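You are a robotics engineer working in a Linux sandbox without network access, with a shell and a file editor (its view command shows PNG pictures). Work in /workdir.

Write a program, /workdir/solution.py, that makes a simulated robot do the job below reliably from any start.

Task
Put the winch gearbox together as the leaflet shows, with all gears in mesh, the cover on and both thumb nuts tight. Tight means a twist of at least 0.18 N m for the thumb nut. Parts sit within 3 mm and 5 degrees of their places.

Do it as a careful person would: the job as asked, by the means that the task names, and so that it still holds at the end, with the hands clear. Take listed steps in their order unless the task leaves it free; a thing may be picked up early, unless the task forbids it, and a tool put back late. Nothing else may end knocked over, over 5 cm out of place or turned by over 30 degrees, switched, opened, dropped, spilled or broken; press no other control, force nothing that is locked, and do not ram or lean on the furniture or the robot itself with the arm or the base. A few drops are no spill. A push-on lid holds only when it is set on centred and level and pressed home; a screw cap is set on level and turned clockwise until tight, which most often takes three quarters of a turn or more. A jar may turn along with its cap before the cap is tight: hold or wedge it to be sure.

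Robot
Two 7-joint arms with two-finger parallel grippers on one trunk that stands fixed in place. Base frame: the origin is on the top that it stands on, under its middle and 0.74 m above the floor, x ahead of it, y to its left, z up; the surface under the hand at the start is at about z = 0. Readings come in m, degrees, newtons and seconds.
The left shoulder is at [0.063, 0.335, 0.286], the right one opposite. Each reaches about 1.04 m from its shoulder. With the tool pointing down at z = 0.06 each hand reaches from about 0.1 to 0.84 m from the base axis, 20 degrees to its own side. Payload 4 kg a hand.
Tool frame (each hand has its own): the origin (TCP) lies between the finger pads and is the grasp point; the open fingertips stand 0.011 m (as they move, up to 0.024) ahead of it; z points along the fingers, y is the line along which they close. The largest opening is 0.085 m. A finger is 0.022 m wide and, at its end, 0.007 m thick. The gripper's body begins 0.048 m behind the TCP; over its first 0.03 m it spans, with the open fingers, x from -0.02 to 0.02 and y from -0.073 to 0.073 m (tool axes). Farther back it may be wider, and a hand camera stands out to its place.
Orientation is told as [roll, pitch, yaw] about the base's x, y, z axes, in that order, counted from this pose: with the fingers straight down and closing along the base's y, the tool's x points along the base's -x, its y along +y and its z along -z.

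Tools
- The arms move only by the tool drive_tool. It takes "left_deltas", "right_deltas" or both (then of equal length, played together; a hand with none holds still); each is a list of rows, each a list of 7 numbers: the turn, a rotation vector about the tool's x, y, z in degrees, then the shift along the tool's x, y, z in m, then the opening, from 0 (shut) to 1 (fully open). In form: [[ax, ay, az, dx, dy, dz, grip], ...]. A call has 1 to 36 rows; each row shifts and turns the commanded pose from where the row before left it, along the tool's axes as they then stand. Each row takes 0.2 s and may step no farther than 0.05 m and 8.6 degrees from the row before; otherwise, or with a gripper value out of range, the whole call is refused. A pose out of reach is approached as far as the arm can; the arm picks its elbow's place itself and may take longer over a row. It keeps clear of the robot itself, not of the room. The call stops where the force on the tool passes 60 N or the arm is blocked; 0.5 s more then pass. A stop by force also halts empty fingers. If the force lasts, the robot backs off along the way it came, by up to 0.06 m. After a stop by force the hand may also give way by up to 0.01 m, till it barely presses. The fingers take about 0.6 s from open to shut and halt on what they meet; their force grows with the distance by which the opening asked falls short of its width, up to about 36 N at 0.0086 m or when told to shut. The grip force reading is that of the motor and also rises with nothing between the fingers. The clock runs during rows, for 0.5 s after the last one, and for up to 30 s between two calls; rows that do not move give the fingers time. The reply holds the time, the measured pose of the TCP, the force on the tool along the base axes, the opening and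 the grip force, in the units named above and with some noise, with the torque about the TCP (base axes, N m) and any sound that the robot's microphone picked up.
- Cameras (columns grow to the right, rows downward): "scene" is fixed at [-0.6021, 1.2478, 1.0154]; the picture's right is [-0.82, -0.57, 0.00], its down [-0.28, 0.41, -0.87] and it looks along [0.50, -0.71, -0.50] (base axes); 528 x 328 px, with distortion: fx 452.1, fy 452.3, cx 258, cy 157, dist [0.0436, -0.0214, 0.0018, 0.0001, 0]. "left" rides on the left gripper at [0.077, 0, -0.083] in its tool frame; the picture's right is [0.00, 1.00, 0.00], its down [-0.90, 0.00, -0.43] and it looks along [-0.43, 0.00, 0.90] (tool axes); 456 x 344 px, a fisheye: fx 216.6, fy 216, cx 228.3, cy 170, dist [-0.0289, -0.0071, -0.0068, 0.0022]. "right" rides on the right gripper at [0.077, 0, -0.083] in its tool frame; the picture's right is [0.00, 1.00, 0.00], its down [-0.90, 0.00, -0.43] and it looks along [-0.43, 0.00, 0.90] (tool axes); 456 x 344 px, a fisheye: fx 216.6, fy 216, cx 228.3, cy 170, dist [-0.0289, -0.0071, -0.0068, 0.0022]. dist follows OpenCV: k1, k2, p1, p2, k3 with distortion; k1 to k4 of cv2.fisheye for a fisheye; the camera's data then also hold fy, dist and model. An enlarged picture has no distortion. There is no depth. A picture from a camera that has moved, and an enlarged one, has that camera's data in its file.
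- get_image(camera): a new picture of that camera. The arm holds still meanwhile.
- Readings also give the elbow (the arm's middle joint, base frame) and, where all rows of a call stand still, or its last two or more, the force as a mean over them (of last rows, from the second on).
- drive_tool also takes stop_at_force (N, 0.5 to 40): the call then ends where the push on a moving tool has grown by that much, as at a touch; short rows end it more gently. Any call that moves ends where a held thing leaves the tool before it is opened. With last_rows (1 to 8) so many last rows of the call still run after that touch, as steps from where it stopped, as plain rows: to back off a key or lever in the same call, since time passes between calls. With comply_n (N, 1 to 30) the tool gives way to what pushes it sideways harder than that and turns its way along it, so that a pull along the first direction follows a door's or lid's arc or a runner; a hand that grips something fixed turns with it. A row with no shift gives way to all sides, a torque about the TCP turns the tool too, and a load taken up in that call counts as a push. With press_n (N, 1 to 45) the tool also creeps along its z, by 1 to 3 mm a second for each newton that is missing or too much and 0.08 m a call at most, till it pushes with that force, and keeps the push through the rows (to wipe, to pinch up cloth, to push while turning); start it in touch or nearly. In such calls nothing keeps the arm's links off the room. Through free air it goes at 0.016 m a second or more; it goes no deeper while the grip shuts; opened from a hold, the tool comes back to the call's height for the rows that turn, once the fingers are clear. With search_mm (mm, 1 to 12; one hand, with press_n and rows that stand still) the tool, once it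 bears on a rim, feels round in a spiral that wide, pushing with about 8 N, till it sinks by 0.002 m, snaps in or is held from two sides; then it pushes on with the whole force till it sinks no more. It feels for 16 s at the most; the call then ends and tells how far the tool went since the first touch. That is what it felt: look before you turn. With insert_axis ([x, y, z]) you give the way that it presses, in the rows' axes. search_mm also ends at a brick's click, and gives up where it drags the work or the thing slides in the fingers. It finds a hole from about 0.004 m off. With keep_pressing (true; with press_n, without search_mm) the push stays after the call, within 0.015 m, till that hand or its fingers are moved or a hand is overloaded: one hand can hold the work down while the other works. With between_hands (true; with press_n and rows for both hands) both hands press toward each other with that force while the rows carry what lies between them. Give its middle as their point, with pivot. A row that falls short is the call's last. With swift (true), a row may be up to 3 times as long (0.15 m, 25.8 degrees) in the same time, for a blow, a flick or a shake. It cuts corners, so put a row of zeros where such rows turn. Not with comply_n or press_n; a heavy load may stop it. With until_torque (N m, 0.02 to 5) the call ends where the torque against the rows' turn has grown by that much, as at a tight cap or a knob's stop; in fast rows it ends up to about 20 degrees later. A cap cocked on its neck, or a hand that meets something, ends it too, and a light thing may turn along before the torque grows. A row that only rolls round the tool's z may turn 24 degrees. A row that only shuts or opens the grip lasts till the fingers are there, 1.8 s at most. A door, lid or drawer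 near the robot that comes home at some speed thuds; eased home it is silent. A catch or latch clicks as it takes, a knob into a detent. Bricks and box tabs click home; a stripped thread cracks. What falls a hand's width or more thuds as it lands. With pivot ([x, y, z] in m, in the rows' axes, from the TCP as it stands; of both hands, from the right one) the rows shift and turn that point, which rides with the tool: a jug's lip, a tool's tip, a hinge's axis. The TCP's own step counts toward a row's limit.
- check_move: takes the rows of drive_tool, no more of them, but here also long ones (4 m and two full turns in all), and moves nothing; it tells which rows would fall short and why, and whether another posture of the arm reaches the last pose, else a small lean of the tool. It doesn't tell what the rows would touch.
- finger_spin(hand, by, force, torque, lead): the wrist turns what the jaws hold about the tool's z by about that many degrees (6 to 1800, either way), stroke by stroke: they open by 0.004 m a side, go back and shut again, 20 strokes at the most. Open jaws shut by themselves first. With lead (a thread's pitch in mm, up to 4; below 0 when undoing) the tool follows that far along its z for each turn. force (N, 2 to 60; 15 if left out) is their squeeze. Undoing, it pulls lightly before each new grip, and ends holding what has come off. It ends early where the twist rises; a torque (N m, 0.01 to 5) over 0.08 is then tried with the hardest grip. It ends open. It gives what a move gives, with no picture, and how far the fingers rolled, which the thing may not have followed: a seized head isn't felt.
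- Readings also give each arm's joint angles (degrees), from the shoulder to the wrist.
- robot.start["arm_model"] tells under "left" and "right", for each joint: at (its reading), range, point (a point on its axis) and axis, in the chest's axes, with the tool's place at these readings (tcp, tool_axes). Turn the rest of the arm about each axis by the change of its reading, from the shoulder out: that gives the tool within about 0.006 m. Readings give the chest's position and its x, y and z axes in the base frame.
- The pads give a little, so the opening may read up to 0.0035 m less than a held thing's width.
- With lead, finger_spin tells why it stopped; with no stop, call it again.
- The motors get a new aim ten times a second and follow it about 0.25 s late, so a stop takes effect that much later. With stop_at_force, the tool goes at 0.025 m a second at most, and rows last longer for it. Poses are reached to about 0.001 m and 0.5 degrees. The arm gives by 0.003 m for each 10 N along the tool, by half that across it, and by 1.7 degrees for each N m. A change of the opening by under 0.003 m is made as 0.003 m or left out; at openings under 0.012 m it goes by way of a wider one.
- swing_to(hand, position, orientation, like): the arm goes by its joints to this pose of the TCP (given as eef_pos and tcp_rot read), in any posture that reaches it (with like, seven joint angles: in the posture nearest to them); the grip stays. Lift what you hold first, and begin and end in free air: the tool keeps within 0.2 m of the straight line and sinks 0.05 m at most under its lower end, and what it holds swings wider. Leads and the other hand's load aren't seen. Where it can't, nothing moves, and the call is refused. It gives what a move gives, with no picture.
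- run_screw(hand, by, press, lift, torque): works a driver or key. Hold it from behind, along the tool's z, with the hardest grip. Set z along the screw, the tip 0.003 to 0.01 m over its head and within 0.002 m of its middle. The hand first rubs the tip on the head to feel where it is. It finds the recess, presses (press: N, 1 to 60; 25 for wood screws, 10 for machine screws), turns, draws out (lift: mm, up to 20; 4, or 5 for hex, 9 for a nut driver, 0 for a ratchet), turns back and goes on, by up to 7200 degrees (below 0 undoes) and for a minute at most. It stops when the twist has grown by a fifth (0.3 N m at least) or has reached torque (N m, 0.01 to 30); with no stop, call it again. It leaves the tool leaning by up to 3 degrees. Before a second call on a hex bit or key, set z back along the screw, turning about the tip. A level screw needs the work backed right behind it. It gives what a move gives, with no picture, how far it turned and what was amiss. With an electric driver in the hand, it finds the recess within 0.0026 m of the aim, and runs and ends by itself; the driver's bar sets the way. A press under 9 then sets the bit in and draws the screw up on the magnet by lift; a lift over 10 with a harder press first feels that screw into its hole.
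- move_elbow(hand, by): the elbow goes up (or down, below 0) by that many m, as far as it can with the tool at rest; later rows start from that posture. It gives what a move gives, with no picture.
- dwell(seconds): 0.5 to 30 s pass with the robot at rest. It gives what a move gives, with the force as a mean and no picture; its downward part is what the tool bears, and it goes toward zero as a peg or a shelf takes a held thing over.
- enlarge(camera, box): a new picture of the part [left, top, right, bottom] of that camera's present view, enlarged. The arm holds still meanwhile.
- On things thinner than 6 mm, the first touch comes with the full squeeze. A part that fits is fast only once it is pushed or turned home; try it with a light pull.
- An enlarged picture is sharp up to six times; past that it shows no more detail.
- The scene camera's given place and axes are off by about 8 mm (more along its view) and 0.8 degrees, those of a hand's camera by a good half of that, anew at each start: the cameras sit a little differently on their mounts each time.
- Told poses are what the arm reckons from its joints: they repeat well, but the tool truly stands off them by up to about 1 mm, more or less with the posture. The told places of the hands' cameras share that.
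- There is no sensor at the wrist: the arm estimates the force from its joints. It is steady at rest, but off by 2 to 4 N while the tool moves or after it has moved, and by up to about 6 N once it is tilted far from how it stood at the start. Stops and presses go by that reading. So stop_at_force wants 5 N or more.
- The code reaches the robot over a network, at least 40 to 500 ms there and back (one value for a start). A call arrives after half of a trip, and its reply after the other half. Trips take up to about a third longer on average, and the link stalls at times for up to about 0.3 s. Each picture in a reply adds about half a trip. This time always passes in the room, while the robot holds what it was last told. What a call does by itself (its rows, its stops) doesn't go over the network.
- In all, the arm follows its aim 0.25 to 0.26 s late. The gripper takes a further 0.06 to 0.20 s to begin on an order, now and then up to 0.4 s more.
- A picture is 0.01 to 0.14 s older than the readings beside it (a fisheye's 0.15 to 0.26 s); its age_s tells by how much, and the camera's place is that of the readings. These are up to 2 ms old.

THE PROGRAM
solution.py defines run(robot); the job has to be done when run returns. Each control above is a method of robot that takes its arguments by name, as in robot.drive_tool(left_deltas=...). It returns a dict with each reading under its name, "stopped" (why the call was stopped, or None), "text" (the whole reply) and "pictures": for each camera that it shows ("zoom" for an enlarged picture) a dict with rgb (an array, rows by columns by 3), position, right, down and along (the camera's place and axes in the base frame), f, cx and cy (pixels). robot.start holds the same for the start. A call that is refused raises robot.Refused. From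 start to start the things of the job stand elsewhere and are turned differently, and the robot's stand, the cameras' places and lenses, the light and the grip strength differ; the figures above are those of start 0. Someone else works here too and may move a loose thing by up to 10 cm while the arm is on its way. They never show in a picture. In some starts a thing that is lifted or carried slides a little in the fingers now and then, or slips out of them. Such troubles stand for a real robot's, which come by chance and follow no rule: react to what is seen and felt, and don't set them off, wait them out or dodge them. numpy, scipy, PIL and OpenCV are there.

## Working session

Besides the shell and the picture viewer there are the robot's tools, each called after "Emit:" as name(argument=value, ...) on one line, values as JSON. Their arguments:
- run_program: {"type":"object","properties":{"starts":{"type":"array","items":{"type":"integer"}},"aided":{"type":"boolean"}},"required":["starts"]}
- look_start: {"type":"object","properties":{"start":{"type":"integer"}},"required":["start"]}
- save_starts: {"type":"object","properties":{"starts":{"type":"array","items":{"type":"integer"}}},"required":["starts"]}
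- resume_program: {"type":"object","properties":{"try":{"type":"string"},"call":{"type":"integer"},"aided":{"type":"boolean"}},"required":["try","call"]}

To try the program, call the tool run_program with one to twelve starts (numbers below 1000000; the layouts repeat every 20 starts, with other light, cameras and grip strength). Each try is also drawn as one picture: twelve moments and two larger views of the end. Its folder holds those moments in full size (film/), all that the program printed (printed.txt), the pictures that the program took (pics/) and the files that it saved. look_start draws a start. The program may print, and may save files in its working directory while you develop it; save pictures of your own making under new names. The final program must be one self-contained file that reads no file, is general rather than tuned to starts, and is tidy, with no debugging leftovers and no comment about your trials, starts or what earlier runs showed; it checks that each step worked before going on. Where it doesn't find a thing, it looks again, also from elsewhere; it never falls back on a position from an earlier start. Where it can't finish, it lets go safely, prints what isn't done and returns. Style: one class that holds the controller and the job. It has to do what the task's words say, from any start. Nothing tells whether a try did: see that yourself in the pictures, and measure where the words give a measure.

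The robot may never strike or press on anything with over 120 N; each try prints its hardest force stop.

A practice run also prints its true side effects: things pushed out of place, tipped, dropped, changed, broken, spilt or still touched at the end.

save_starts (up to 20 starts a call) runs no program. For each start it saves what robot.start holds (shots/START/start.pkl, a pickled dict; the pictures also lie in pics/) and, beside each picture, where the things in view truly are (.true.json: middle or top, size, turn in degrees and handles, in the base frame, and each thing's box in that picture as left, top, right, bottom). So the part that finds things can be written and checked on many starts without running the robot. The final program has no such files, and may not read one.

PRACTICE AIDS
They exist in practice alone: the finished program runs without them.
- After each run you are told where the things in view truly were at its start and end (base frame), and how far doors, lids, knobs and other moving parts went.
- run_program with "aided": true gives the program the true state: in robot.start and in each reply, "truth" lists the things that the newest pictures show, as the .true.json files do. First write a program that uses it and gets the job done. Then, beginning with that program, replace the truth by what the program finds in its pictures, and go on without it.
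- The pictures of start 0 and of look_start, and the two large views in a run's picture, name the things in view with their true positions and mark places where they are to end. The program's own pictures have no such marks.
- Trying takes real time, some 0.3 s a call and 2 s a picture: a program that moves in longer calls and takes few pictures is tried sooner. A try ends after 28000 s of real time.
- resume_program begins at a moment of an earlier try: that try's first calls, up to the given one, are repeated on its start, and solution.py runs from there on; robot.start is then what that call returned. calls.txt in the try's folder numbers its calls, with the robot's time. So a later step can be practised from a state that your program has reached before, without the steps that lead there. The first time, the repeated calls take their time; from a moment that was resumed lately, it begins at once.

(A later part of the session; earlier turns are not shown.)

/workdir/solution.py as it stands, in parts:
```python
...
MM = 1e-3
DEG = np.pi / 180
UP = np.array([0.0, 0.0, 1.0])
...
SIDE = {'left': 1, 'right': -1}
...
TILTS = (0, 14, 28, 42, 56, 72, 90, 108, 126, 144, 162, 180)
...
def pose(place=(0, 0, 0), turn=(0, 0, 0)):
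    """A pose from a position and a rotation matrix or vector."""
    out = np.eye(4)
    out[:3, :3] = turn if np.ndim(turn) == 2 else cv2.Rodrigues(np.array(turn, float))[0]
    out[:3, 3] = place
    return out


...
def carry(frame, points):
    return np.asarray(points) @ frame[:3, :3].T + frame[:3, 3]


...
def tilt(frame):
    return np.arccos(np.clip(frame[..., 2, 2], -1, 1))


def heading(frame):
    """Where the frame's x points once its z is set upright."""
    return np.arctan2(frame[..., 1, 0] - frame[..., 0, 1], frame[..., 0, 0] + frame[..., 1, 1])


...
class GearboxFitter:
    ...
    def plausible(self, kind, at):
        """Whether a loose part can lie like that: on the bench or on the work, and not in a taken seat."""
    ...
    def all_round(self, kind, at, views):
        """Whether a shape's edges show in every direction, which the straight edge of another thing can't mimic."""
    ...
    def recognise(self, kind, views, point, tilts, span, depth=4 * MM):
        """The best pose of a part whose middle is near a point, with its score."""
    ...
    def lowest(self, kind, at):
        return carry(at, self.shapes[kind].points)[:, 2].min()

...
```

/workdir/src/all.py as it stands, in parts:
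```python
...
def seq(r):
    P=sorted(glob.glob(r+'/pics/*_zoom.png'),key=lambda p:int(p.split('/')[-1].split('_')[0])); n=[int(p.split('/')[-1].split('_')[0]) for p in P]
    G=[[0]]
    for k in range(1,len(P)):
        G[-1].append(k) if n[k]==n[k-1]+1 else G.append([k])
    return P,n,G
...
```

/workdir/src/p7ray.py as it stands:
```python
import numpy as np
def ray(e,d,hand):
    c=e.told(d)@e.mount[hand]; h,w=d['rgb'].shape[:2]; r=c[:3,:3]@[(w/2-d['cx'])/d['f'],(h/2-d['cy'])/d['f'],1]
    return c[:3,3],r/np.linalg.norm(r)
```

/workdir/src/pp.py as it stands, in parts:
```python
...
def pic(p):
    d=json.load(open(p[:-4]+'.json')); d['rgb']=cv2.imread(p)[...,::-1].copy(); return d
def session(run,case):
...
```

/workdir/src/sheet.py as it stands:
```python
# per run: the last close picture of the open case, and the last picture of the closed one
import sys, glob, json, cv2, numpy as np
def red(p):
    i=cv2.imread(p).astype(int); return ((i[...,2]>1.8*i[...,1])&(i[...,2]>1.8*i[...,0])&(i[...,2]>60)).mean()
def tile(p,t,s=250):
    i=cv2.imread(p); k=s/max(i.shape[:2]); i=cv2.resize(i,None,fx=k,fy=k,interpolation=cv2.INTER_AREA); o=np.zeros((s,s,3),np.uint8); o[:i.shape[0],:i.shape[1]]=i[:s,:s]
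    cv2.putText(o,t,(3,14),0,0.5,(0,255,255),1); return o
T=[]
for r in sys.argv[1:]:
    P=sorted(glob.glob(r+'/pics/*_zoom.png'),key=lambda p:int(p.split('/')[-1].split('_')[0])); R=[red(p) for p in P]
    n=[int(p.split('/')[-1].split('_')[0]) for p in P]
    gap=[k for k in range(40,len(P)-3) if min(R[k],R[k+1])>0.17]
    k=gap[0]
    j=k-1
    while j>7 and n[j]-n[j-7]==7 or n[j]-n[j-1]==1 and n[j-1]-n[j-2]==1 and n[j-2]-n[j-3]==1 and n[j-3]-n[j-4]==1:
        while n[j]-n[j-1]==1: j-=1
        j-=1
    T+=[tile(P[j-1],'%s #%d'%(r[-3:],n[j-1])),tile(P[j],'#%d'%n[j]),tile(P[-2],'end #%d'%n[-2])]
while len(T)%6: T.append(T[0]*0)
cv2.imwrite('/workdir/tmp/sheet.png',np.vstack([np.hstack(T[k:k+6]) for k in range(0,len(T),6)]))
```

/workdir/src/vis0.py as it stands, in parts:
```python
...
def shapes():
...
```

View /workdir/tmp/o.png

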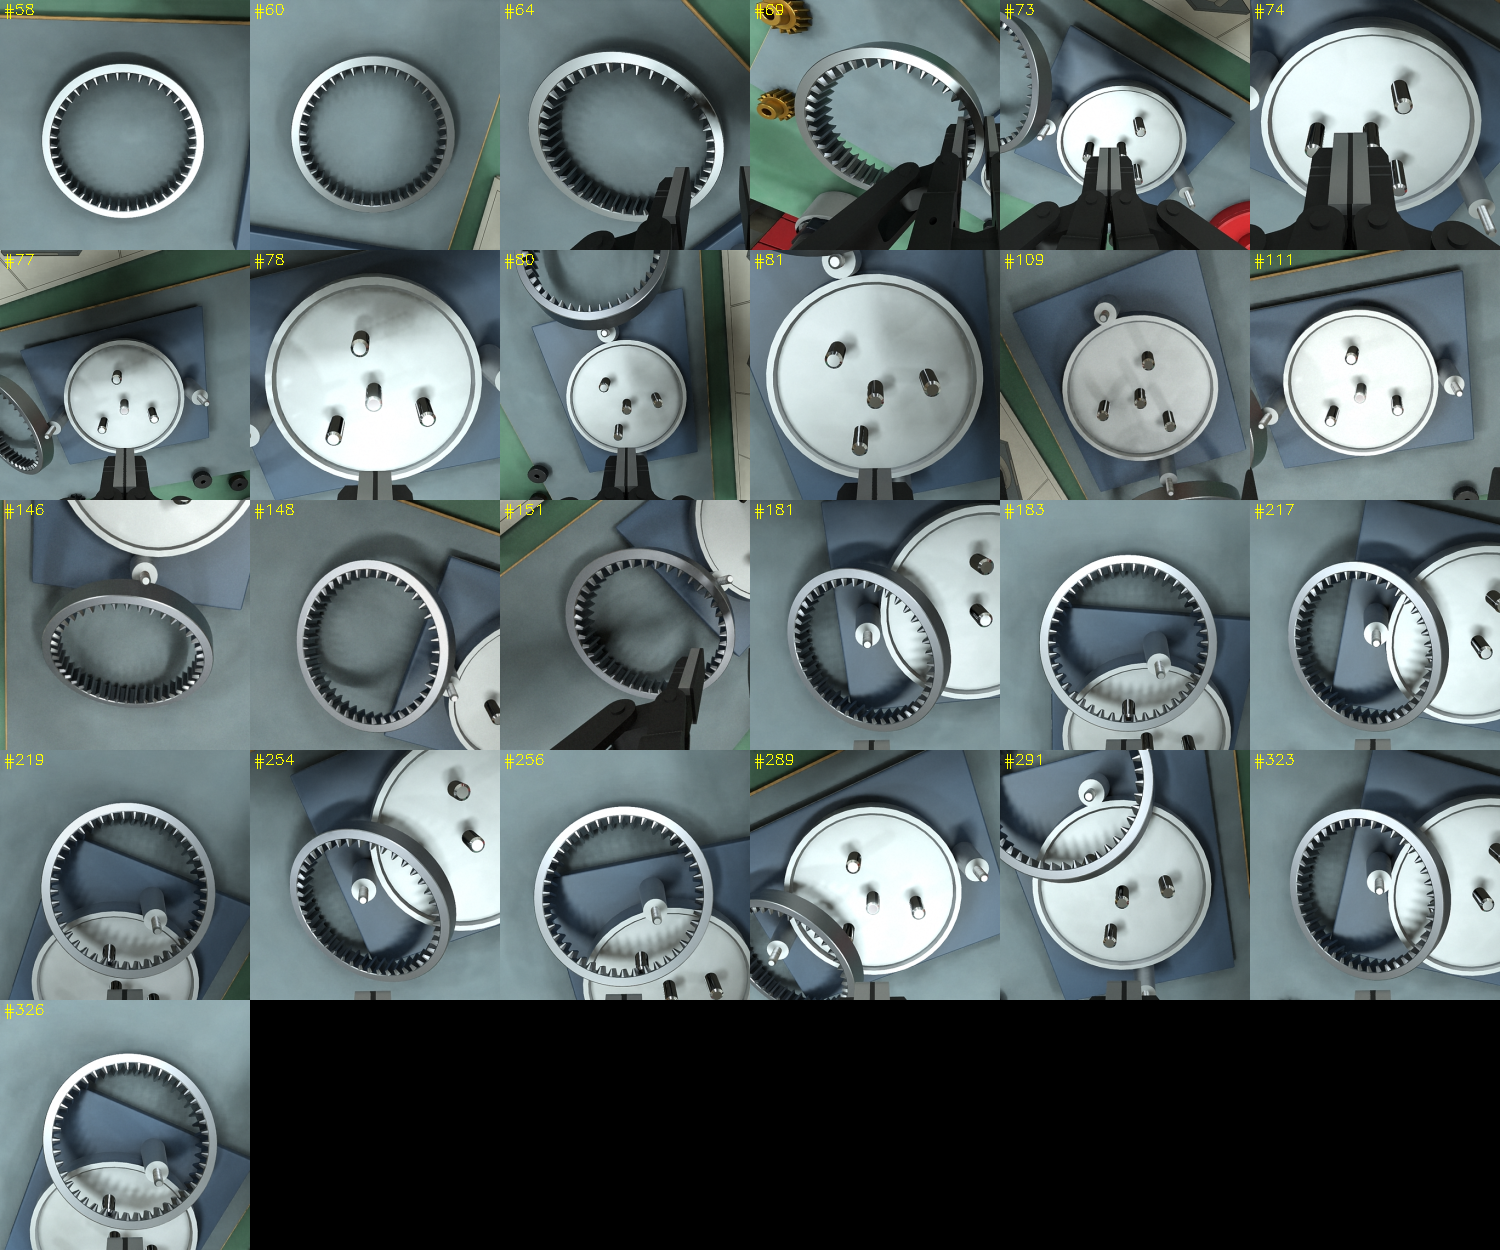

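View /workdir/runs/032_start419/film.png

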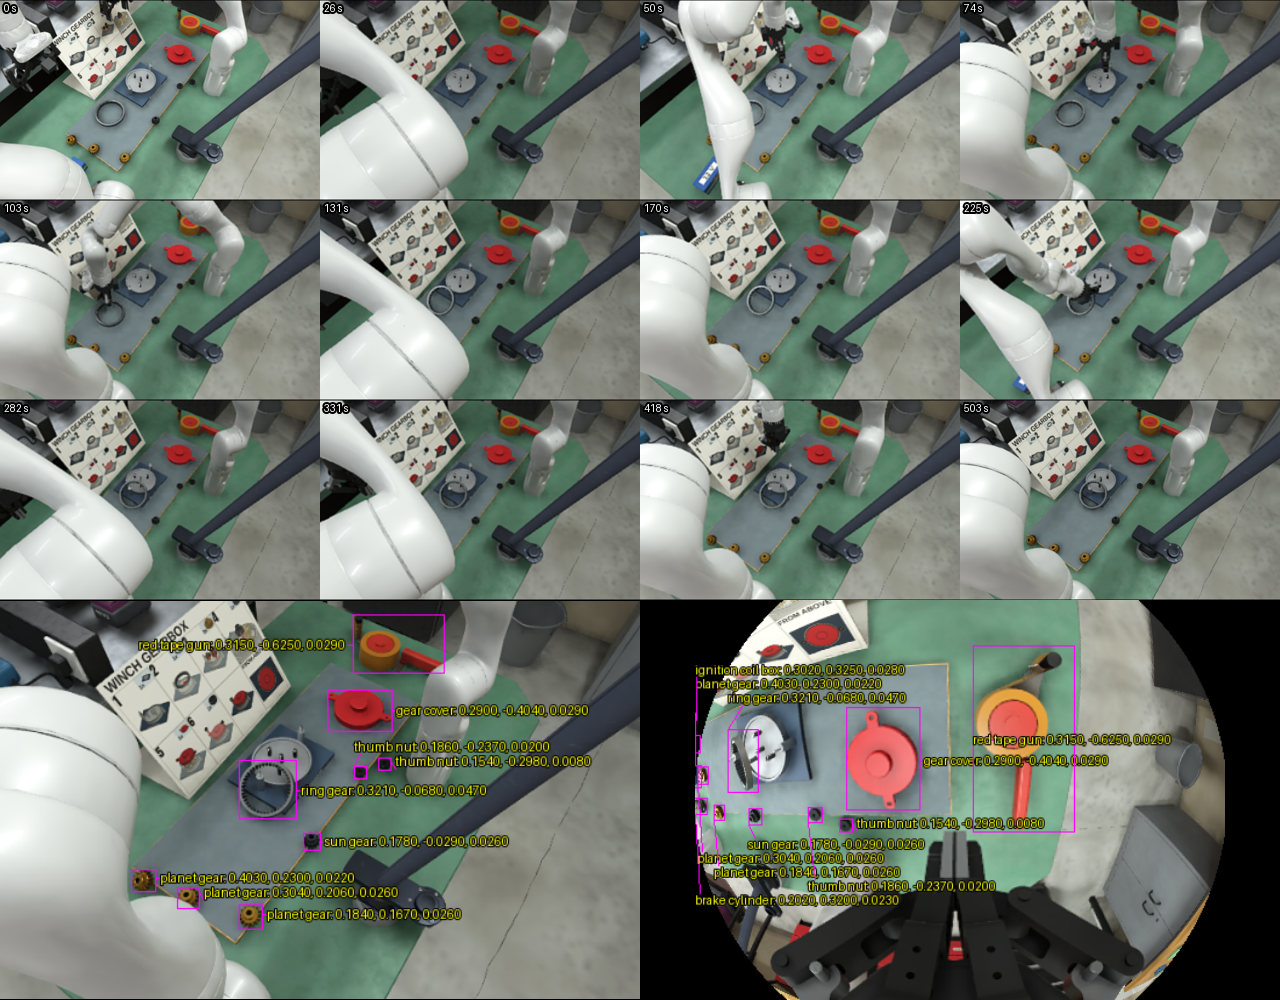

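```bash
cd /workdir/src && ls -ld --time-style=+%T ../runs/032_*/film.png ../runs/032_*/solution.py ../runs/031_*/film.png | awk '{print $6,$7}' | sort | tr '\n' ';'; echo; cat > p17.py <<'E'
from pp import *
import p7ray
os.environ['Q']='1'
e,view,n=session('032_start419',(0.342,-0.15)); e.board=pose((0.312,-0.15,0),UP*heading(e.case))
P,n,G=seq('/workdir/runs/032_start419'); at=dict(zip(n,P))
for a,b in ((146,148),(181,183),(217,219),(254,256),(323,326)):
    for hand in SIDE:
        V=[view(a,hand),view(b,hand)]; A,B=(p7ray.ray(e,pic(at[k]),hand) for k in (a,b))
        M=sum(np.eye(3)-np.outer(r,r) for _,r in (A,B)); mid=np.linalg.solve(M,sum((np.eye(3)-np.outer(r,r))@o for o,r in (A,B)))
        for tilts in ((0,7,14,21),TILTS[2:4]):
            f,s=e.recognise('ring',V,mid,tilts,(0.018,0.018))
            print(a,hand,'aim',np.round(mid,3),tilts,'%.2f tilt %.0f'%(s,tilt(f)/DEG),np.round(carry(f,e.shapes['ring'].middle),3),'low %.1f'%(e.lowest('ring',f)/MM),e.plausible('ring',f),e.all_round('ring',f,V),flush=True)
E
time python3 p17.py
```

```text
00:00:00 ../runs/031_start311/film.png;00:00:00 ../runs/031_start312/film.png;00:00:00 ../runs/031_start313/film.png;00:00:00 ../runs/031_start314/film.png;00:00:00 ../runs/031_start315/film.png;00:00:00 ../runs/031_start316/film.png;00:00:00 ../runs/031_start317/film.png;00:00:00 ../runs/031_start318/film.png;00:00:00 ../runs/031_start331/film.png;00:00:00 ../runs/031_start336/film.png;00:00:00 ../runs/031_start338/film.png;00:00:00 ../runs/031_start339/film.png;00:00:00 ../runs/032_start400/film.png;00:00:00 ../runs/032_start403/film.png;00:00:00 ../runs/032_start406/film.png;00:00:00 ../runs/032_start411/film.png;00:00:00 ../runs/032_start415/film.png;00:00:00 ../runs/032_start419/film.png;19:21:18 ../runs/032_start411/solution.py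;19:21:20 ../runs/032_start400/solution.py;19:21:20 ../runs/032_start406/solution.py;19:21:21 ../runs/032_start419/solution.py;19:21:46 ../runs/032_start403/solution.py;19:21:51 ../runs/032_start415/solution.py;
left True [ 2.   5.  -3.9] [ 0.3426 -0.1497  0.012 ] -0.16499089682299917
right True [ 1.9 -0.1 -5.8] [ 0.3418 -0.1515  0.012 ] -0.08421178911247602
146 left aim [ 0.348 -0.016 -0.011] (0, 7, 14, 21) 0.16 tilt 13 [ 0.34  -0.011  0.001] low -20.6 False False
146 left aim [ 0.348 -0.016 -0.011] (28, 42) 0.15 tilt 28 [ 0.339 -0.005 -0.01 ] low -45.7 False False
146 right aim [ 0.346 -0.018 -0.026] (0, 7, 14, 21) 0.15 tilt 20 [ 0.345 -0.01  -0.016] low -44.5 False False
146 right aim [ 0.346 -0.018 -0.026] (28, 42) 0.15 tilt 28 [ 0.344 -0.006 -0.017] low -53.1 False False
181 left aim [ 0.317 -0.076 -0.011] (0, 7, 14, 21) 0.14 tilt 22 [ 0.326 -0.064  0.002] low -28.7 False False
181 left aim [ 0.317 -0.076 -0.011] (28, 42) 0.17 tilt 27 [ 0.311 -0.062  0.007] low -27.8 False False
181 right aim [ 0.319 -0.078 -0.027] (0, 7, 14, 21) 0.13 tilt 24 [ 0.328 -0.067 -0.019] low -50.7 False False
181 right aim [ 0.319 -0.078 -0.027] (28, 42) 0.15 tilt 29 [ 0.327 -0.068 -0.029] low -64.8 False False
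217 left aim [ 0.318 -0.078 -0.007] (0, 7, 14, 21) 0.15 tilt 20 [ 0.312 -0.068  0.007] low -21.4 False False
217 left aim [ 0.318 -0.078 -0.007] (28, 42) 0.21 tilt 29 [ 0.315 -0.065  0.013] low -23.8 False False
217 right aim [ 0.32  -0.079 -0.023] (0, 7, 14, 21) 0.20 tilt 25 [ 0.314 -0.066 -0.006] low -38.4 False False
217 right aim [ 0.32  -0.079 -0.023] (28, 42) 0.22 tilt 29 [ 0.312 -0.065 -0.007] low -43.5 False False
254 left aim [ 0.32  -0.073 -0.012] (0, 7, 14, 21) 0.14 tilt 14 [ 0.323 -0.076  0.   ] low -22.2 False False
254 left aim [ 0.32  -0.073 -0.012] (28, 42) 0.13 tilt 43 [ 0.324 -0.083  0.005] low -43.1 False False
254 right aim [ 0.321 -0.075 -0.028] (0, 7, 14, 21) 0.15 tilt 20 [ 0.322 -0.067 -0.013] low -41.3 False False
254 right aim [ 0.321 -0.075 -0.028] (28, 42) 0.15 tilt 43 [ 0.307 -0.074 -0.043] low -90.4 False False
323 left aim [ 0.318 -0.077 -0.004] (0, 7, 14, 21) 0.16 tilt 19 [ 0.313 -0.068  0.01 ] low -18.2 False False
323 left aim [ 0.318 -0.077 -0.004] (28, 42) 0.22 tilt 29 [ 0.315 -0.065  0.014] low -22.9 False False
323 right aim [ 0.32  -0.078 -0.02 ] (0, 7, 14, 21) 0.23 tilt 22 [ 0.315 -0.067  0.001] low -30.1 False False
323 right aim [ 0.32  -0.078 -0.02 ] (28, 42) 0.18 tilt 27 [ 0.31  -0.066 -0.017] low -52.2 False False
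real	0m5.086s
user	0m4.932s
sys	0m0.136s
```

```bash
cd /workdir; ls runs | tail -5; cmp solution.py src/main.py && echo same; wc -l solution.py; python3 src/sheet.py runs/032_*; ls -la tmp/sheet.png
```

```text
032_start403
032_start406
032_start411
032_start415
032_start419
same
1364 solution.py
-rw-r--r-- 1 agent agent 3363424 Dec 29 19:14 tmp/sheet.pngTraceback (most recent call last):
  File "/workdir/src/sheet.py", line 13, in <module>
    k=gap[0]
      ~~~^^^
IndexError: list index out of range
```

```bash
cd /workdir; cat solution.py | sed -n 1,700p
```

```text
"""Puts the winch gearbox together with both arms, guided by the hand cameras.

Each part is known by its edges, which are fitted to enlarged pictures: on the
bench, in the hand and in the case. Poses are 4 x 4 matrices in the base frame.
Lengths are in metres and angles in radians; only the shapes are drawn up in mm.
"""
import heapq
from contextlib import suppress
from itertools import product
from types import SimpleNamespace as Record

import cv2
import numpy as np

MM = 1e-3
DEG = np.pi / 180
UP = np.array([0.0, 0.0, 1.0])
FLIP = np.diag([1.0, -1.0, -1.0, 1.0])
SIDE = {'left': 1, 'right': -1}
OTHER = {'left': 'right', 'right': 'left'}
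OPENING = 0.085     # of the fingers, at the most
TIP = 0.023         # from the TCP to the fingertips
WRIST = 0.31        # from the TCP back to the wrist
BOARD = 0.012       # the top of the board
LEAD = 0.001        # of the studs' thread
CARRY = 0.15        # the lowest TCP height for crossing the bench
POSTURE = [-13, 4, 25, 98, 0, 78, 38]   # the joint angles of a parked arm
SMALL = ('planet', 'sun', 'nut')
TILTS = (0, 14, 28, 42, 56, 72, 90, 108, 126, 144, 162, 180)
# A slack tells how far a fit may shift and turn a shape, along and about x, y and z.
LEVEL = [4 * MM, 4 * MM, 0, 0, 0, 5 * DEG]


def pose(place=(0, 0, 0), turn=(0, 0, 0)):
    """A pose from a position and a rotation matrix or vector."""
    out = np.eye(4)
    out[:3, :3] = turn if np.ndim(turn) == 2 else cv2.Rodrigues(np.array(turn, float))[0]
    out[:3, 3] = place
    return out


def spin(angle):
    return pose(turn=UP * angle)


def carry(frame, points):
    return np.asarray(points) @ frame[:3, :3].T + frame[:3, 3]


def local(frame, points):
    return (np.asarray(points) - frame[:3, 3]) @ frame[:3, :3]


def unit(vectors):
    return vectors / (np.linalg.norm(vectors, axis=-1, keepdims=True) + 1e-12)


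def polar(radius, angle, z=0.0):
    return np.stack(np.broadcast_arrays(radius * np.cos(angle), radius * np.sin(angle), z), -1)


def around(count):
    return np.arange(count) * 2 * np.pi / count


def wrap(angle, period=2 * np.pi):
    return (angle + period / 2) % period - period / 2


def lean(frame):
    """The level rotation vector that takes the vertical to the frame's z."""
    x, y, z = frame[:3, 2]
    return unit(np.array([-y, x, 0.0])) * np.arccos(np.clip(z, -1, 1))


def tilt(frame):
    return np.arccos(np.clip(frame[..., 2, 2], -1, 1))


def heading(frame):
    """Where the frame's x points once its z is set upright."""
    return np.arctan2(frame[..., 1, 0] - frame[..., 0, 1], frame[..., 0, 0] + frame[..., 1, 1])


def pointing_down(place, azimuth, leaning=(0, 0, 0)):
    """A tool pose with its camera on the side of that azimuth."""
    return pose(place, leaning) @ spin(azimuth) @ FLIP


def doubled(normals):
    """Directions at twice their angle, so that an edge counts with either sign."""
    x, y = normals.T
    return np.stack([x * x - y * y, 2 * x * y], 1).astype(np.float32)


def sample(image, pixels):
    return cv2.remap(image, pixels.astype(np.float32), None, cv2.INTER_LINEAR)


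def disc(radius):
    return cv2.getStructuringElement(cv2.MORPH_ELLIPSE, (2 * round(radius) + 1,) * 2)


def draw_shape(step, solids, circles, lines=(), walls=(), grips=(), slab=None, teeth=0, phases=1):
    """A shape from its measures in mm, with the origin under its middle.

    Solids are upright tubes (x, y, inner radius, outer radius, bottom, top), and walls
    names those whose outline shows. Circles are (x, y, radius, z). A grip is (distance
    from the axis, width, bottom, top); the first one is the grip for fitting the part.
    A slab is a plate (half length, half width, top).
    """
    points, tangents, lines = [], [], list(lines)
    if slab:
        corners = np.array(slab) * [[1, 1, 1], [-1, 1, 1], [-1, -1, 1], [1, -1, 1]]
        lines += zip(corners, np.roll(corners, 1, 0))
    for x, y, radius, z in circles:
        angles = around(max(12, int(2 * np.pi * radius / step)))
        points.append(polar(radius, angles, z) + [x, y, 0])
        tangents.append(polar(1, angles + np.pi / 2))
    for start, end in np.array(lines, float):
        count = max(2, round(np.linalg.norm(end - start) / step))
        points.append(start + np.outer((np.arange(count) + 0.5) / count, end - start))
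        tangents.append(np.tile(unit(end - start), (count, 1)))
    points, solids = np.vstack(points) * MM, np.reshape(solids, (-1, 6)) * MM
    return Record(points=points, tangents=np.vstack(tangents), step=step * MM, solids=solids,
                  walls=solids[list(walls)], grips=np.array(grips) * MM, teeth=teeth, phases=phases,
                  slab=slab and np.array(slab) * MM, middle=UP * points[:, 2].max() / 2,
                  radius=np.linalg.norm(points[:, :2], axis=1).max())


def draw_flanks(teeth, r0, w0, r1, w1, z):
    return [(polar(r0, a, z) + polar(side * w0, a + np.pi / 2),
             polar(r1, a, z) + polar(side * w1, a + np.pi / 2))
            for a in around(teeth) for side in (-1, 1)]


def draw_chamfer(radius, z, inward, down):
    """The two circles of a broken corner."""
    return [(0, 0, radius - inward, z), (0, 0, radius, z - down)]


def draw_gear(teeth, hub, root, tip):
    tips = [polar(tip, a, np.array([2.3, 13.7])) + polar(side * 0.68, a + np.pi / 2)
            for a in around(teeth) for side in (-1, 1)]
    return draw_shape(
        1.2, [(0, 0, 5.2, hub, 16, 27), (0, 0, 5.2, root, 0, 16), (0, 0, 5.2, tip - 1, 1, 15)],
        [*draw_chamfer(hub, 27, 0.55, 0.55), *draw_chamfer(5.3, 27, -0.55, 0.55), (0, 0, hub, 16),
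         *draw_chamfer(root, 16, 0.55, 0.55), *draw_chamfer(root, 0, 0.55, -0.55),
         *draw_chamfer(5.25, 0, -0.95, -0.9)],
        tips + [line for z in (0, 16) for line in draw_flanks(teeth, root, 0.45, tip - 0.4, 0.45, z)],
        walls=[0], grips=[(0, 2 * hub, 16, 27), (0, 2 * tip - 1, 0, 16)], teeth=teeth, phases=4)


PINS = [*polar(33.75, around(3))[:, :2], (0, 0)]
STUDS = [(0, 77.5), (0, -77.5)]


def draw_shapes():
    ears = (77.5, -77.5)
    return {
        'planet': draw_gear(15, 11, 15.9, 20.9),
        'sun': draw_gear(12, 9.4, 12.2, 17.25),
        'nut': draw_shape(
            1.0, [(0, 0, 3.3, 14, 5.5, 15), (0, 0, 3.3, 7, 0, 5.5)],
            [*draw_chamfer(13.5, 15, 0.5, 0.5), *draw_chamfer(3.4, 15, -0.6, 0.5), (0, 0, 14, 6),
             (0, 0, 6.9, 0.1), (0, 0, 3.7, 0.1), (0, 0, 7, 5)],
            walls=[0, 1], grips=[(0, 27.2, 4, 15)]),
        'ring': draw_shape(
            2.0, [(0, 0, 50.5, 61.75, 0, 16)],
            [(0, 0, 61.5, 15.8), (0, 0, 55.8, 15.8), (0, 0, 61.5, 0.2)],
            draw_flanks(42, 50.3, 0.35, 55.3, 0.7, 16), walls=[0],
            grips=[(56, 11.5, -1, 16), (-56, 11.5, -1, 16)], teeth=42, phases=4),
        'cover': draw_shape(
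            2.0, [(0, 0, 0, 22, 18, 34), (0, 0, 0, 62, 0, 18)] + [(x, 0, 3.8, 10.4, 13, 18.5) for x in ears],
            [(0, 0, 21.8, 33.8), (0, 0, 22, 18), (0, 0, 61.8, 17.8), (0, 0, 61.8, 0.2)]
            + [(x, 0, *circle) for x in ears for circle in ((3.8, 17.5), (4.8, 18.5), (10.4, 18.5))],
            [((side * 62, y, 18), (side * 72, y, 18)) for side in (1, -1) for y in (9.5, -9.5)],
            walls=[0, 1], grips=[(0, 44, 18, 34)], teeth=2, phases=45),
        'case': draw_shape(
            2.5, [(0, 0, 0, 68, 12, 28), (0, 0, 62.2, 68, 28, 33.7)]
            + [(*pin, 0, 4.85, 28, 53.7) for pin in PINS]
            + [(*stud, 0, *rest) for stud in STUDS for rest in ((8.05, 12, 58), (2.9, 58, 77))],
            [(0, 0, 68.2, 33.5), (0, 0, 64, 33.3), (0, 0, 62.4, 28.2)]
            + [(*pin, 3.5, 53.7) for pin in PINS] + [(*stud, 8, 58) for stud in STUDS],
            walls=range(2, 10), slab=(80, 100, 12), teeth=1, phases=90),
        'board': draw_shape(5.0, [], [], slab=(135, 370, 12)),
    }


def draw_seat(name, kind, place, z, entry, hover=5, fall=0):
    """A part's place in the case, with its bottom at z.

    The part may first touch at the entry height and is lined up so far (hover) over that.
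    Where the fingers cannot follow it all the way, it slides down the rest (fall).
    """
    return Record(name=name, kind=kind, place=np.array([*place, z]) * MM, entry=(entry - z) * MM,
                  hover=(entry + hover - z) * MM, fall=fall * MM, at=None)


def loose_part(kind, at, score, sure=False, atop=False):
    """A part that is yet to be fitted: sure once seen from close by, atop if it lies on another."""
    return Record(kind=kind, at=at, score=score, sure=sure, atop=atop)


class GearboxFitter:
    """The controller of both arms and the job that it does."""

    def __init__(self, robot):
        self.robot = robot
        self.now = robot.start
        self.shapes = draw_shapes()
        self.seats = ([draw_seat('ring gear', 'ring', (0, 0), 28, 34, fall=6)]
                      + [draw_seat(f'planet gear {k + 1}', 'planet', PINS[k], 28, 54) for k in range(3)]
                      + [draw_seat('sun gear', 'sun', (0, 0), 28, 54), draw_seat('cover', 'cover', (0, 0), 45, 64)]
                      + [draw_seat(f'thumb nut {k + 1}', 'nut', STUDS[k], 69.5, 77, hover=20) for k in range(2)])
        self.lens = robot.start['pictures']
        self.fixing = {hand: np.linalg.inv(self.tool(hand)) @ self.told(self.lens[hand]) for hand in SIDE}
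        self.mount = {hand: np.eye(4) for hand in SIDE}
        self.shoulder = {hand: np.add(robot.start['arm_model'][hand]['point'][1], robot.start['chest position'])
                         for hand in SIDE}
        self.grip = {hand: 1.0 for hand in SIDE}
        self.grid = np.dstack(np.mgrid[0:200, -230:230, 0:1]) * 3 * MM
        self.room = np.ones(self.grid.shape[:2], np.float32)
        self.case = self.board = self.bare = self.hold = None
        self.loose, self.failed = [], []
        self.surveys = 0

    # ---------------------------------------------------------------- the job

    def work(self):
        todo = list(self.seats)
        try:
            self.prepare()
            while todo:
                self.fit_in(todo[0])
                if todo[0].kind == 'nut':
                    self.tighten(todo[0])
                todo.pop(0)
        except (RuntimeError, self.robot.Refused) as trouble:
            print(f'Stopped: {trouble}. Not done: {", ".join(seat.name for seat in todo)}.')
        self.clear_hands()

    def prepare(self):
        """Find the case, learn from it how each camera sits, and take stock."""
        for hand in SIDE:
            self.unwind(hand)
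        for _ in range(3):
            views = self.overviews()
            if self.find_case(views) and all(self.calibrate(hand) for hand in SIDE) and self.find_board(views):
                self.take_stock(views)
                return
            self.case = None
        raise RuntimeError('the gear case on its board was not found')

    def fit_in(self, seat):
        """Bring a part to its seat, and see that it sits there."""
        misses = dict.fromkeys(SIDE, 0)
        for _ in range(12):
            hand, part = self.find_part(seat, misses)
            if np.linalg.norm(local(self.case, part.at[:3, 3]) - seat.place) < 4 * MM and self.seated(hand, seat):
                self.forget(part)
                return
            if not self.pick_up(hand, part):
                misses[hand] += 1
                continue
            if self.held_square():
                misses[hand] += 1
                self.insert(seat)
            if self.hold:
                self.set_down()
            elif self.seated(hand, seat):
                return
            else:
                self.survey()
        raise RuntimeError(f'the {seat.name} could not be put in')

    def find_part(self, seat, misses):
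        """A loose part for the seat, seen from close by, and the hand that is to take it."""
        for tries in range(5):
            while part := self.next_part(seat.kind):
                hand = min(SIDE, key=lambda hand: self.effort(hand, part, seat) + 2 * misses[hand])
                self.use(hand)
                found = self.examine(hand, part, tries)
                if found and part.kind == seat.kind:
                    return hand, part
                if not found and not tries and part.score > 0.45:
                    break
            self.survey(seat.kind)
        raise RuntimeError(f'no {seat.name} was found')

    def next_part(self, kind):
        """The likeliest loose part of that kind; one that lies on the work goes before its like."""
        likely = [part for part in self.loose
                  if part.kind == kind or (kind in SMALL and part.kind in SMALL and not part.sure)]
        return max(likely, default=None, key=lambda part: part.score + part.sure + 0.2 * part.atop
                   if part.kind == kind else 0.4 * min(part.score, 1.1 - part.score))

    def pick_up(self, hand, part):
        shape = self.shapes[part.kind]
        grasp = self.choose(hand, self.grasps(part), part)
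        if not grasp:
            return False
        self.grip[hand] = grasp.gap / OPENING
        if not self.travel(hand, grasp.tool @ pose(-0.045 * UP)):
            return False
        view = self.look(hand, carry(part.at, shape.middle), shape.radius + 0.015)
        at, score = self.best(part.kind, [part.at], [view], 5 * MM, [3 * MM] * 2 + [0.3 * MM, 0, 0, 2 * DEG])
        if score < 0.4:
            self.failed.append(grasp.tool)
            self.survey()
            return False
        tool = pose(carry(at, shape.middle) - carry(part.at, shape.middle)) @ grasp.tool
        self.move(hand, tool @ pose(0.7 * MM * UP), stride=4 * MM, stop_at_force=8)
        if np.linalg.norm(self.tool(hand)[:3, 3] - tool[:3, 3]) < 3 * MM:
            self.fingers(hand, 0)
            self.hold = Record(hand=hand, kind=part.kind, grip=grasp.grip, at=np.linalg.inv(self.tool(hand)) @ at)
        if not self.holding():
            self.failed += [tool, tool @ spin(np.pi)]
            self.let_go(hand, grasp.gap)
            return False
        self.forget(part)
        self.rise(hand)
        if not self.in_hand():
            self.survey()
        return bool(self.hold)

    def insert(self, seat):
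        """Lower the held part into its seat and let go; keep hold of it if it will not go in."""
        hand, gap = self.hold.hand, self.hold.grip[1] + 7 * MM
        plan = self.choose(hand, [Record(cost=0, gap=gap, tool=self.setting(seat, azimuth, 2.5 * seat.fall),
                                         azimuth=azimuth) for azimuth in around(36)])
        if not plan or not self.come_over(seat, plan.azimuth):
            return
        twist, nudges = 0.0, 0
        for _ in range(6):
            if not self.line_up(seat, plan.azimuth, twist):
                break
            nudge = pose(polar(MM * (nudges > 1), nudges * 2.4))
            over, goal = (nudge @ self.setting(seat, plan.azimuth, height, twist)
                          for height in (seat.entry + 3 * MM, seat.fall - 1.5 * MM))
            self.move(hand, over, goal, stride=2.5 * MM, stop_at_force=10)
< truncated lines 342-422 >
...d == 'planet':
            view = self.look(hand, carry(self.case, 0.044 * UP), 0.068)
            view.blockers.append((self.case, self.shapes['case'].solids))
            for gear in self.seats[:self.seats.index(seat)]:
                guesses = self.turned(gear.kind, self.case @ gear.at)
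                at, _ = self.best(gear.kind, guesses, [view], 0, [0.5 * MM] * 2 + [0, 0, 0, 5 * DEG])
                gear.at = pose(gear.place, (heading(at) - heading(self.case)) * UP)
        return True

    def inspect(self, hand, seat):
        """The pose in the case of a part that sits in its seat, seen from up to three sides."""
        shape = self.shapes[seat.kind]
        for swing in (None, -45 * DEG, 45 * DEG):
            place = carry(self.case, seat.place)
            if swing or np.linalg.norm(self.tool(hand)[:3, 3] - place) > 0.15:
                self.look_over(hand, place, swing or 0, 0.17)
            if not self.check_case(hand, seat, 0.01):
                continue
            view = self.look(hand, carry(self.case, seat.place + shape.middle), shape.radius + 0.012)
            view.blockers.append((self.case, self.shapes['case'].solids))
            guesses = self.turned(seat.kind, self.case @ pose(seat.place))
            slack = [2 * MM] * 3 + [2 * DEG] * 2 + [5 * DEG]
            at, score = self.best(seat.kind, guesses, [view], (2 * MM, 8 * MM), slack)
            at = np.linalg.inv(self.case) @ at
            off = at[:3, 3] - seat.place
            askew = seat.kind == 'cover' and abs(wrap(heading(at) - np.pi / 2, np.pi)) > 3 * DEG
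            placed = np.linalg.norm(off[:2]) < 4 * MM and off[2] < 3.5 * MM and tilt(at) < 5 * DEG and not askew
            if placed and score > 0.5:
                return at
        return None

    def set_down(self):
        """Stand the held part on a free patch of the board or, if the arm gets to none, right below."""
        hand, gap, taken = self.hold.hand, self.hold.grip[1] + 0.012, []
        for _ in range(4):
            plan = self.choose(hand, self.standings(gap, taken))
            if not plan:
                break
            arrived = self.travel(hand, pose(0.035 * UP) @ plan.tool)
            if not self.in_hand():
                self.survey()
                return
            if arrived:
                at = self.lower(BOARD + plan.drop)
                if self.lowest(self.hold.kind, at) < BOARD + plan.drop + (5 + 10 * len(taken)) * MM:
                    self.loose.append(loose_part(self.hold.kind, at, 1.0, sure=True))
                    self.let_go(hand, gap)
                    return
                taken.append(at[:3, 3])
                self.rise(hand)
        self.lower(0)
        self.let_go(hand, gap)
        self.survey()

    def lower(self, z):
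        """Bring the held part's underside down to that height, or until it touches; its pose then."""
        hand = self.hold.hand
        way = z - self.lowest(self.hold.kind, self.tool(hand) @ self.hold.at)
        self.move(hand, pose(way * UP) @ self.tool(hand), stride=2 * MM, stop_at_force=8)
        return self.tool(hand) @ self.hold.at

    def tighten(self, seat):
        """Spin a thumb nut down its stud, until it is tight on the cover."""
        place = carry(self.case, seat.place)
        hand = min(SIDE, key=lambda hand: abs(np.linalg.norm(place[:2] - self.shoulder[hand][:2]) - 0.43))
        _, width, low, _ = self.shapes['nut'].grips[0]
        gap, tight = width + 9 * MM, False
        self.use(hand)
        for _ in range(6):
            at = self.inspect(hand, seat)
            if at is None:
                self.survey()
                continue
            play = np.clip(at[2, 3] - seat.place[2] + 6 * MM, 0, 6 * MM)
            if tight and play < 4 * MM:
                return
            place = carry(self.case, at[:3, 3]) + (low + 2.5 * MM + TIP) * UP
            start = pointing_down(place, self.bearing(hand, pose(place)) + 120 * DEG)
            self.grip[hand] = gap / OPENING
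            self.travel(hand, pose(0.02 * UP) @ start)
            self.move(hand, start, stride=2.5 * MM, stop_at_force=8)
            if self.tool(hand)[2, 3] - place[2] < 3 * MM:
                for _ in range(round(1.5 * play / LEAD)):
                    start = self.stroke(hand, start, gap, width - 3 * MM)
                tight = self.twist_home(hand) and self.press_round(hand, start)
            self.let_go(hand, gap)
        raise RuntimeError(f'the {seat.name} did not come tight')

    def stroke(self, hand, start, wide, shut):
        """Give the nut two thirds of a turn in a light grip, and turn back; where the next stroke starts."""
        self.fingers(hand, shut)
        self.drive(hand, [[0, 0, 24, 0, 0, LEAD / 15]] * 10, until_torque=0.5)
        turned = (heading(start @ FLIP) - heading(self.tool(hand) @ FLIP) + 0.5) % (2 * np.pi) - 0.5
        self.grip[hand] = wide / OPENING
        self.drive(hand, [[0] * 6] + [[0, 0, -turned / DEG / 11, 0, 0, 0]] * 11)
        start = pose(-LEAD * turned / (2 * np.pi) * UP) @ start
        if np.linalg.norm((self.tool(hand) - start)[:3, 3]) > 0.7 * MM:
            self.move(hand, start)
        return start

    def twist_home(self, hand):
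        """Turn the nut on in the hardest grip; whether it has twice withstood the twist that is asked."""
        withstood = 0
        for _ in range(9):
            self.now = self.robot.finger_spin(hand=hand, by=90, force=60, lead=LEAD / MM, torque=0.2)
            withstood += 'rose to the torque' in (self.now['stopped'] or '')
            if withstood == 2:
                return True
        return False

    def press_round(self, hand, start):
        """Turn the nut with the shut fingertips pressed on its top, which bites better than a weak grip."""
        self.move(hand, pose(0.013 * UP) @ start)
        self.fingers(hand, 0)
        turned = self.drive(hand, [[0] * 6] * 8 + [[0, 0, 6, 0, 0, 0]] * 12, press_n=40)
        pressed = self.now[hand + '_wrist_force'][2] > 30
        self.drive(hand, [[0, 0, 0, 0, 0, -5 * MM]] * 5)
        return turned and pressed

    def clear_hands(self):
        if self.hold:
            self.set_down()
        for hand in SIDE:
            self.park(hand)

    # ---------------------------------------------------------------- finding things

    def overviews(self, bands=(0.17, 0.42)):
        """Both halves of the bench from above, each time from a slightly different place."""
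        spread = 0.26 + 0.05 * np.sin(2.0 * self.surveys)
        self.surveys += 1
        for hand in SIDE:
            self.park(hand)
        return [self.overview(hand, SIDE[hand] * spread, bands) for hand in SIDE]

    def overview(self, hand, y, bands=(0.17, 0.42)):
        """A view down on the bench, joined from tiles in bands that lie so far ahead."""
        self.travel(hand, pointing_down((0.31, y, 0.45), 0))
        tiles = [self.picture(hand, (x, y + aside, 0), 0.145) for aside in (-0.1, 0.1, -0.3, 0.3) for x in bands]
        self.park(hand)
        return self.mosaic(hand, tiles, y, min(bands) - 0.14)

    def survey(self, sought=None):
        """Take stock anew; a part that is sought may have rolled right up to the robot."""
        views = self.overviews((0.17, 0.42, 0.08)) if sought else self.overviews()
        self.find_case(views)
        self.take_stock(views, sought)

    def find_case(self, views):
        if self.case is None:
            guesses = self.turned('case', np.eye(4))
        else:
            guesses = [spin(heading(self.case) + angle * DEG) for angle in range(-60, 61, 4)]
        found = [self.best('case', [pose((*spot[:2], BOARD)) @ guess for guess in guesses], [view], 0.02, LEVEL)
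                 for view in views for spot in self.circles(view, 0.068, 0.045)]
        at, score = max(found, key=lambda one: one[1])
        if score > 0.35:
            self.case = at
        return score > 0.35

    def check_case(self, hand, seat, span):
        """Measure the case past the part that is on its way to a seat; whether it is still about there."""
        views = [self.look(hand, carry(self.case, 0.03 * UP), 0.12)]
        if self.hold and seat.kind == 'nut':
            views.append(self.look(hand, carry(self.case, seat.place), 0.022))
        part = self.tool(hand) @ self.hold.at if self.hold else self.case @ pose(seat.place, np.pi / 2 * UP)
        for view in views:
            view.blockers.append((part, self.shapes[seat.kind].solids))
        at, score = self.best('case', [self.case @ spin(a * DEG) for a in (-3, 0, 3)], views, span, LEVEL)
        if score > 0.42:
            self.case = at
        return score > 0.42

    def calibrate(self, hand):
        """Fit the camera's seat on its mount to views of the case from several sides."""
        self.use(hand)
        middle, views = carry(self.case, 0.03 * UP), []
        for swing, z, out in ((-70, 0.22, 0), (0, 0.17, -0.03), (70, 0.22, 0), (60, 0.28, 0.11)):
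            self.look_over(hand, middle, SIDE[hand] * swing * DEG, z, out)
            views.append(self.look(hand, middle, 0.125))
        guesses = [self.case @ spin(angle * DEG) for angle in (-3, 0, 3, 177, 180, 183)]
        slack = [5 * MM] * 3 + [DEG, DEG, 3 * DEG]
        alone = [self.best('case', guesses, [view], (0.025, 0.015), slack)[0] for view in views]
        at = pose((*alone[1][:2, 3], BOARD), heading(alone[1]) * UP)
        alone = [one @ spin(np.pi * (one[:3, 0] @ at[:3, 0] < 0)) for one in alone]
        matches = [self.match('case', one, view, MM) for one, view in zip(alone, views)]
        slack = [0.02, 0.02, 0, 0, 0, 2 * DEG, 5 * MM, 5 * MM, 8 * MM] + [0.6 * DEG] * 3
        for reach in (0.02, 0.005, 0.002):
            at = self.adjust(at, views, matches, reach, slack, np.zeros(12))
        at = self.fit('case', at, views, slack)
        # Only the three planet pins tell the case from one that is turned half round.
        at = max(at, at @ spin(np.pi), key=lambda one: self.score('case', one, views))
        at = self.fit('case', at, views, slack)
        if min(self.score('case', at, [view]) for view in views) < 0.5:
            self.mount[hand] = np.eye(4)
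            return False
        self.case = at
        return True

    def find_board(self, views):
        guesses = [pose(-BOARD * UP) @ self.case @ spin(angle * DEG) for angle in range(-8, 9)]
        self.board, score = self.best('board', guesses, views, 0.15, LEVEL)
        return score > 0.3

    def take_stock(self, views, sought=None):
        """Map the bench and list the loose parts; what is short or sought may have fallen over, or on the work."""
        wanted = [seat.kind for seat in self.seats if seat.at is None]
        self.loose = []
        for seat in self.seats:
            if seat.at is None and seat.kind not in SMALL:
                self.list_large(seat, views)
        large = [('case', self.case)] + [(part.kind, part.at) for part in self.loose]
        self.bare = np.any([self.bare_floor(view) for view in views], 0)
        for kind, at in large:
            self.claim(kind, at)
        apart, on_top, found = [], [], []
        for view in views:
            for spot in self.tangles(view) + self.circles(view, 0.0137, 0.025) + self.blots(view):
                floor = self.floor(view, spot, large + [('board', self.board)])
                alone = sample(np.float32(self.bare), self.cells(spot + polar(0.033, around(24)))[None]).mean()
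                if min(self.distance(kind, local(at, [spot]))[0] for kind, at in large) < 0.012:
                    on_top.append((view, spot, floor, 0.5))
                elif alone > (0.35 if sought else 0.55):
                    apart.append((view, spot, floor, alone))
        for spots, tilts in ((apart, (0, 28)), (apart, (72, 116, 180)), (on_top, (0, 28, 72, 116, 180))):
            clear = [part.kind for part in self.distinct(found) if part.score > 0.33]
            kinds = [kind for kind in SMALL if kind == sought or clear.count(kind) < wanted.count(kind)]
            found += self.small_parts(spots, kinds, tilts)
        self.loose += self.distinct(found)

    def floor(self, view, spot, things):
        """The height at which the line of sight through a spot meets one of some things, or else the bench."""
        heights = np.arange(0.1, 0, -MM)
        sight = self.on_plane(view, self.project(view, spot)[0], heights[:, None])
        hit = np.any([self.distance(kind, local(at, sight)) < MM / 2 for kind, at in things], 0)
        return heights[hit].max(initial=0)

    def list_large(self, seat, views):
        """Add the ring gear or the cover to the loose parts, from the bench or else from on the case."""
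        found = [self.recognise(seat.kind, [view], spot, (0,), (0.012, 0.012))
                 for view in views for spot in self.circles(view, 0.0617, 0.025)]
        if max(score for _, score in found) < 0.65:
            middle = carry(self.case, seat.place + self.shapes[seat.kind].middle)
            found += [self.recognise(seat.kind, views, middle + rise * UP, (0, 12, 24), 0.05)
                      for rise in np.arange(4) * 0.012]
        at, score = max(found, key=lambda one: one[1])
        if score > 0.3:
            self.loose.append(loose_part(seat.kind, at, score))

    def small_parts(self, spots, kinds, tilts):
        """The parts that the spots may be."""
        found = []
        for (view, spot, floor, trust), kind in product(spots, kinds):
            middle = self.shapes[kind].middle
            if self.coloured_like(kind, view, spot):
                point = self.on_plane(view, self.project(view, spot)[0], floor + middle[2])
                at, score = self.recognise(kind, [view], point, tilts, 0.012, MM)
                if self.coloured_like(kind, view, carry(at, middle)):
                    found.append(loose_part(kind, at, score * (0.8 if kind == 'planet' else trust), atop=floor > 0.03))
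        return found

    def coloured_like(self, kind, view, spot):
        """Whether a spot has some dark in it, and brass just if a planet is meant."""
        rings = spot + polar(np.arange(1, 31, 2)[:, None] * MM, around(36))
        colours = sample(view.image, self.project(view, rings)[0])
        dark = colours[:8].mean(2).min() < np.median(colours[-2:]) - 0.6
        brass = np.percentile(colours[:7, :, 1] - colours[:7, :, 2], 85) > 0.37
        return dark and brass == (kind == 'planet')

    def distinct(self, found):
        """The likeliest of the parts that were found at each place, without those in their seats."""
        parts = []
        for part in sorted(found, key=lambda part: -part.score):
            known = [self.case @ seat.at for seat in self.seats if seat.at is not None and seat.kind in SMALL]
            known += [other.at for other in parts]
            if part.score > 0.15 and all(np.linalg.norm((part.at - at)[:2, 3]) > 0.02 for at in known):
                parts.append(part)
        return parts
```

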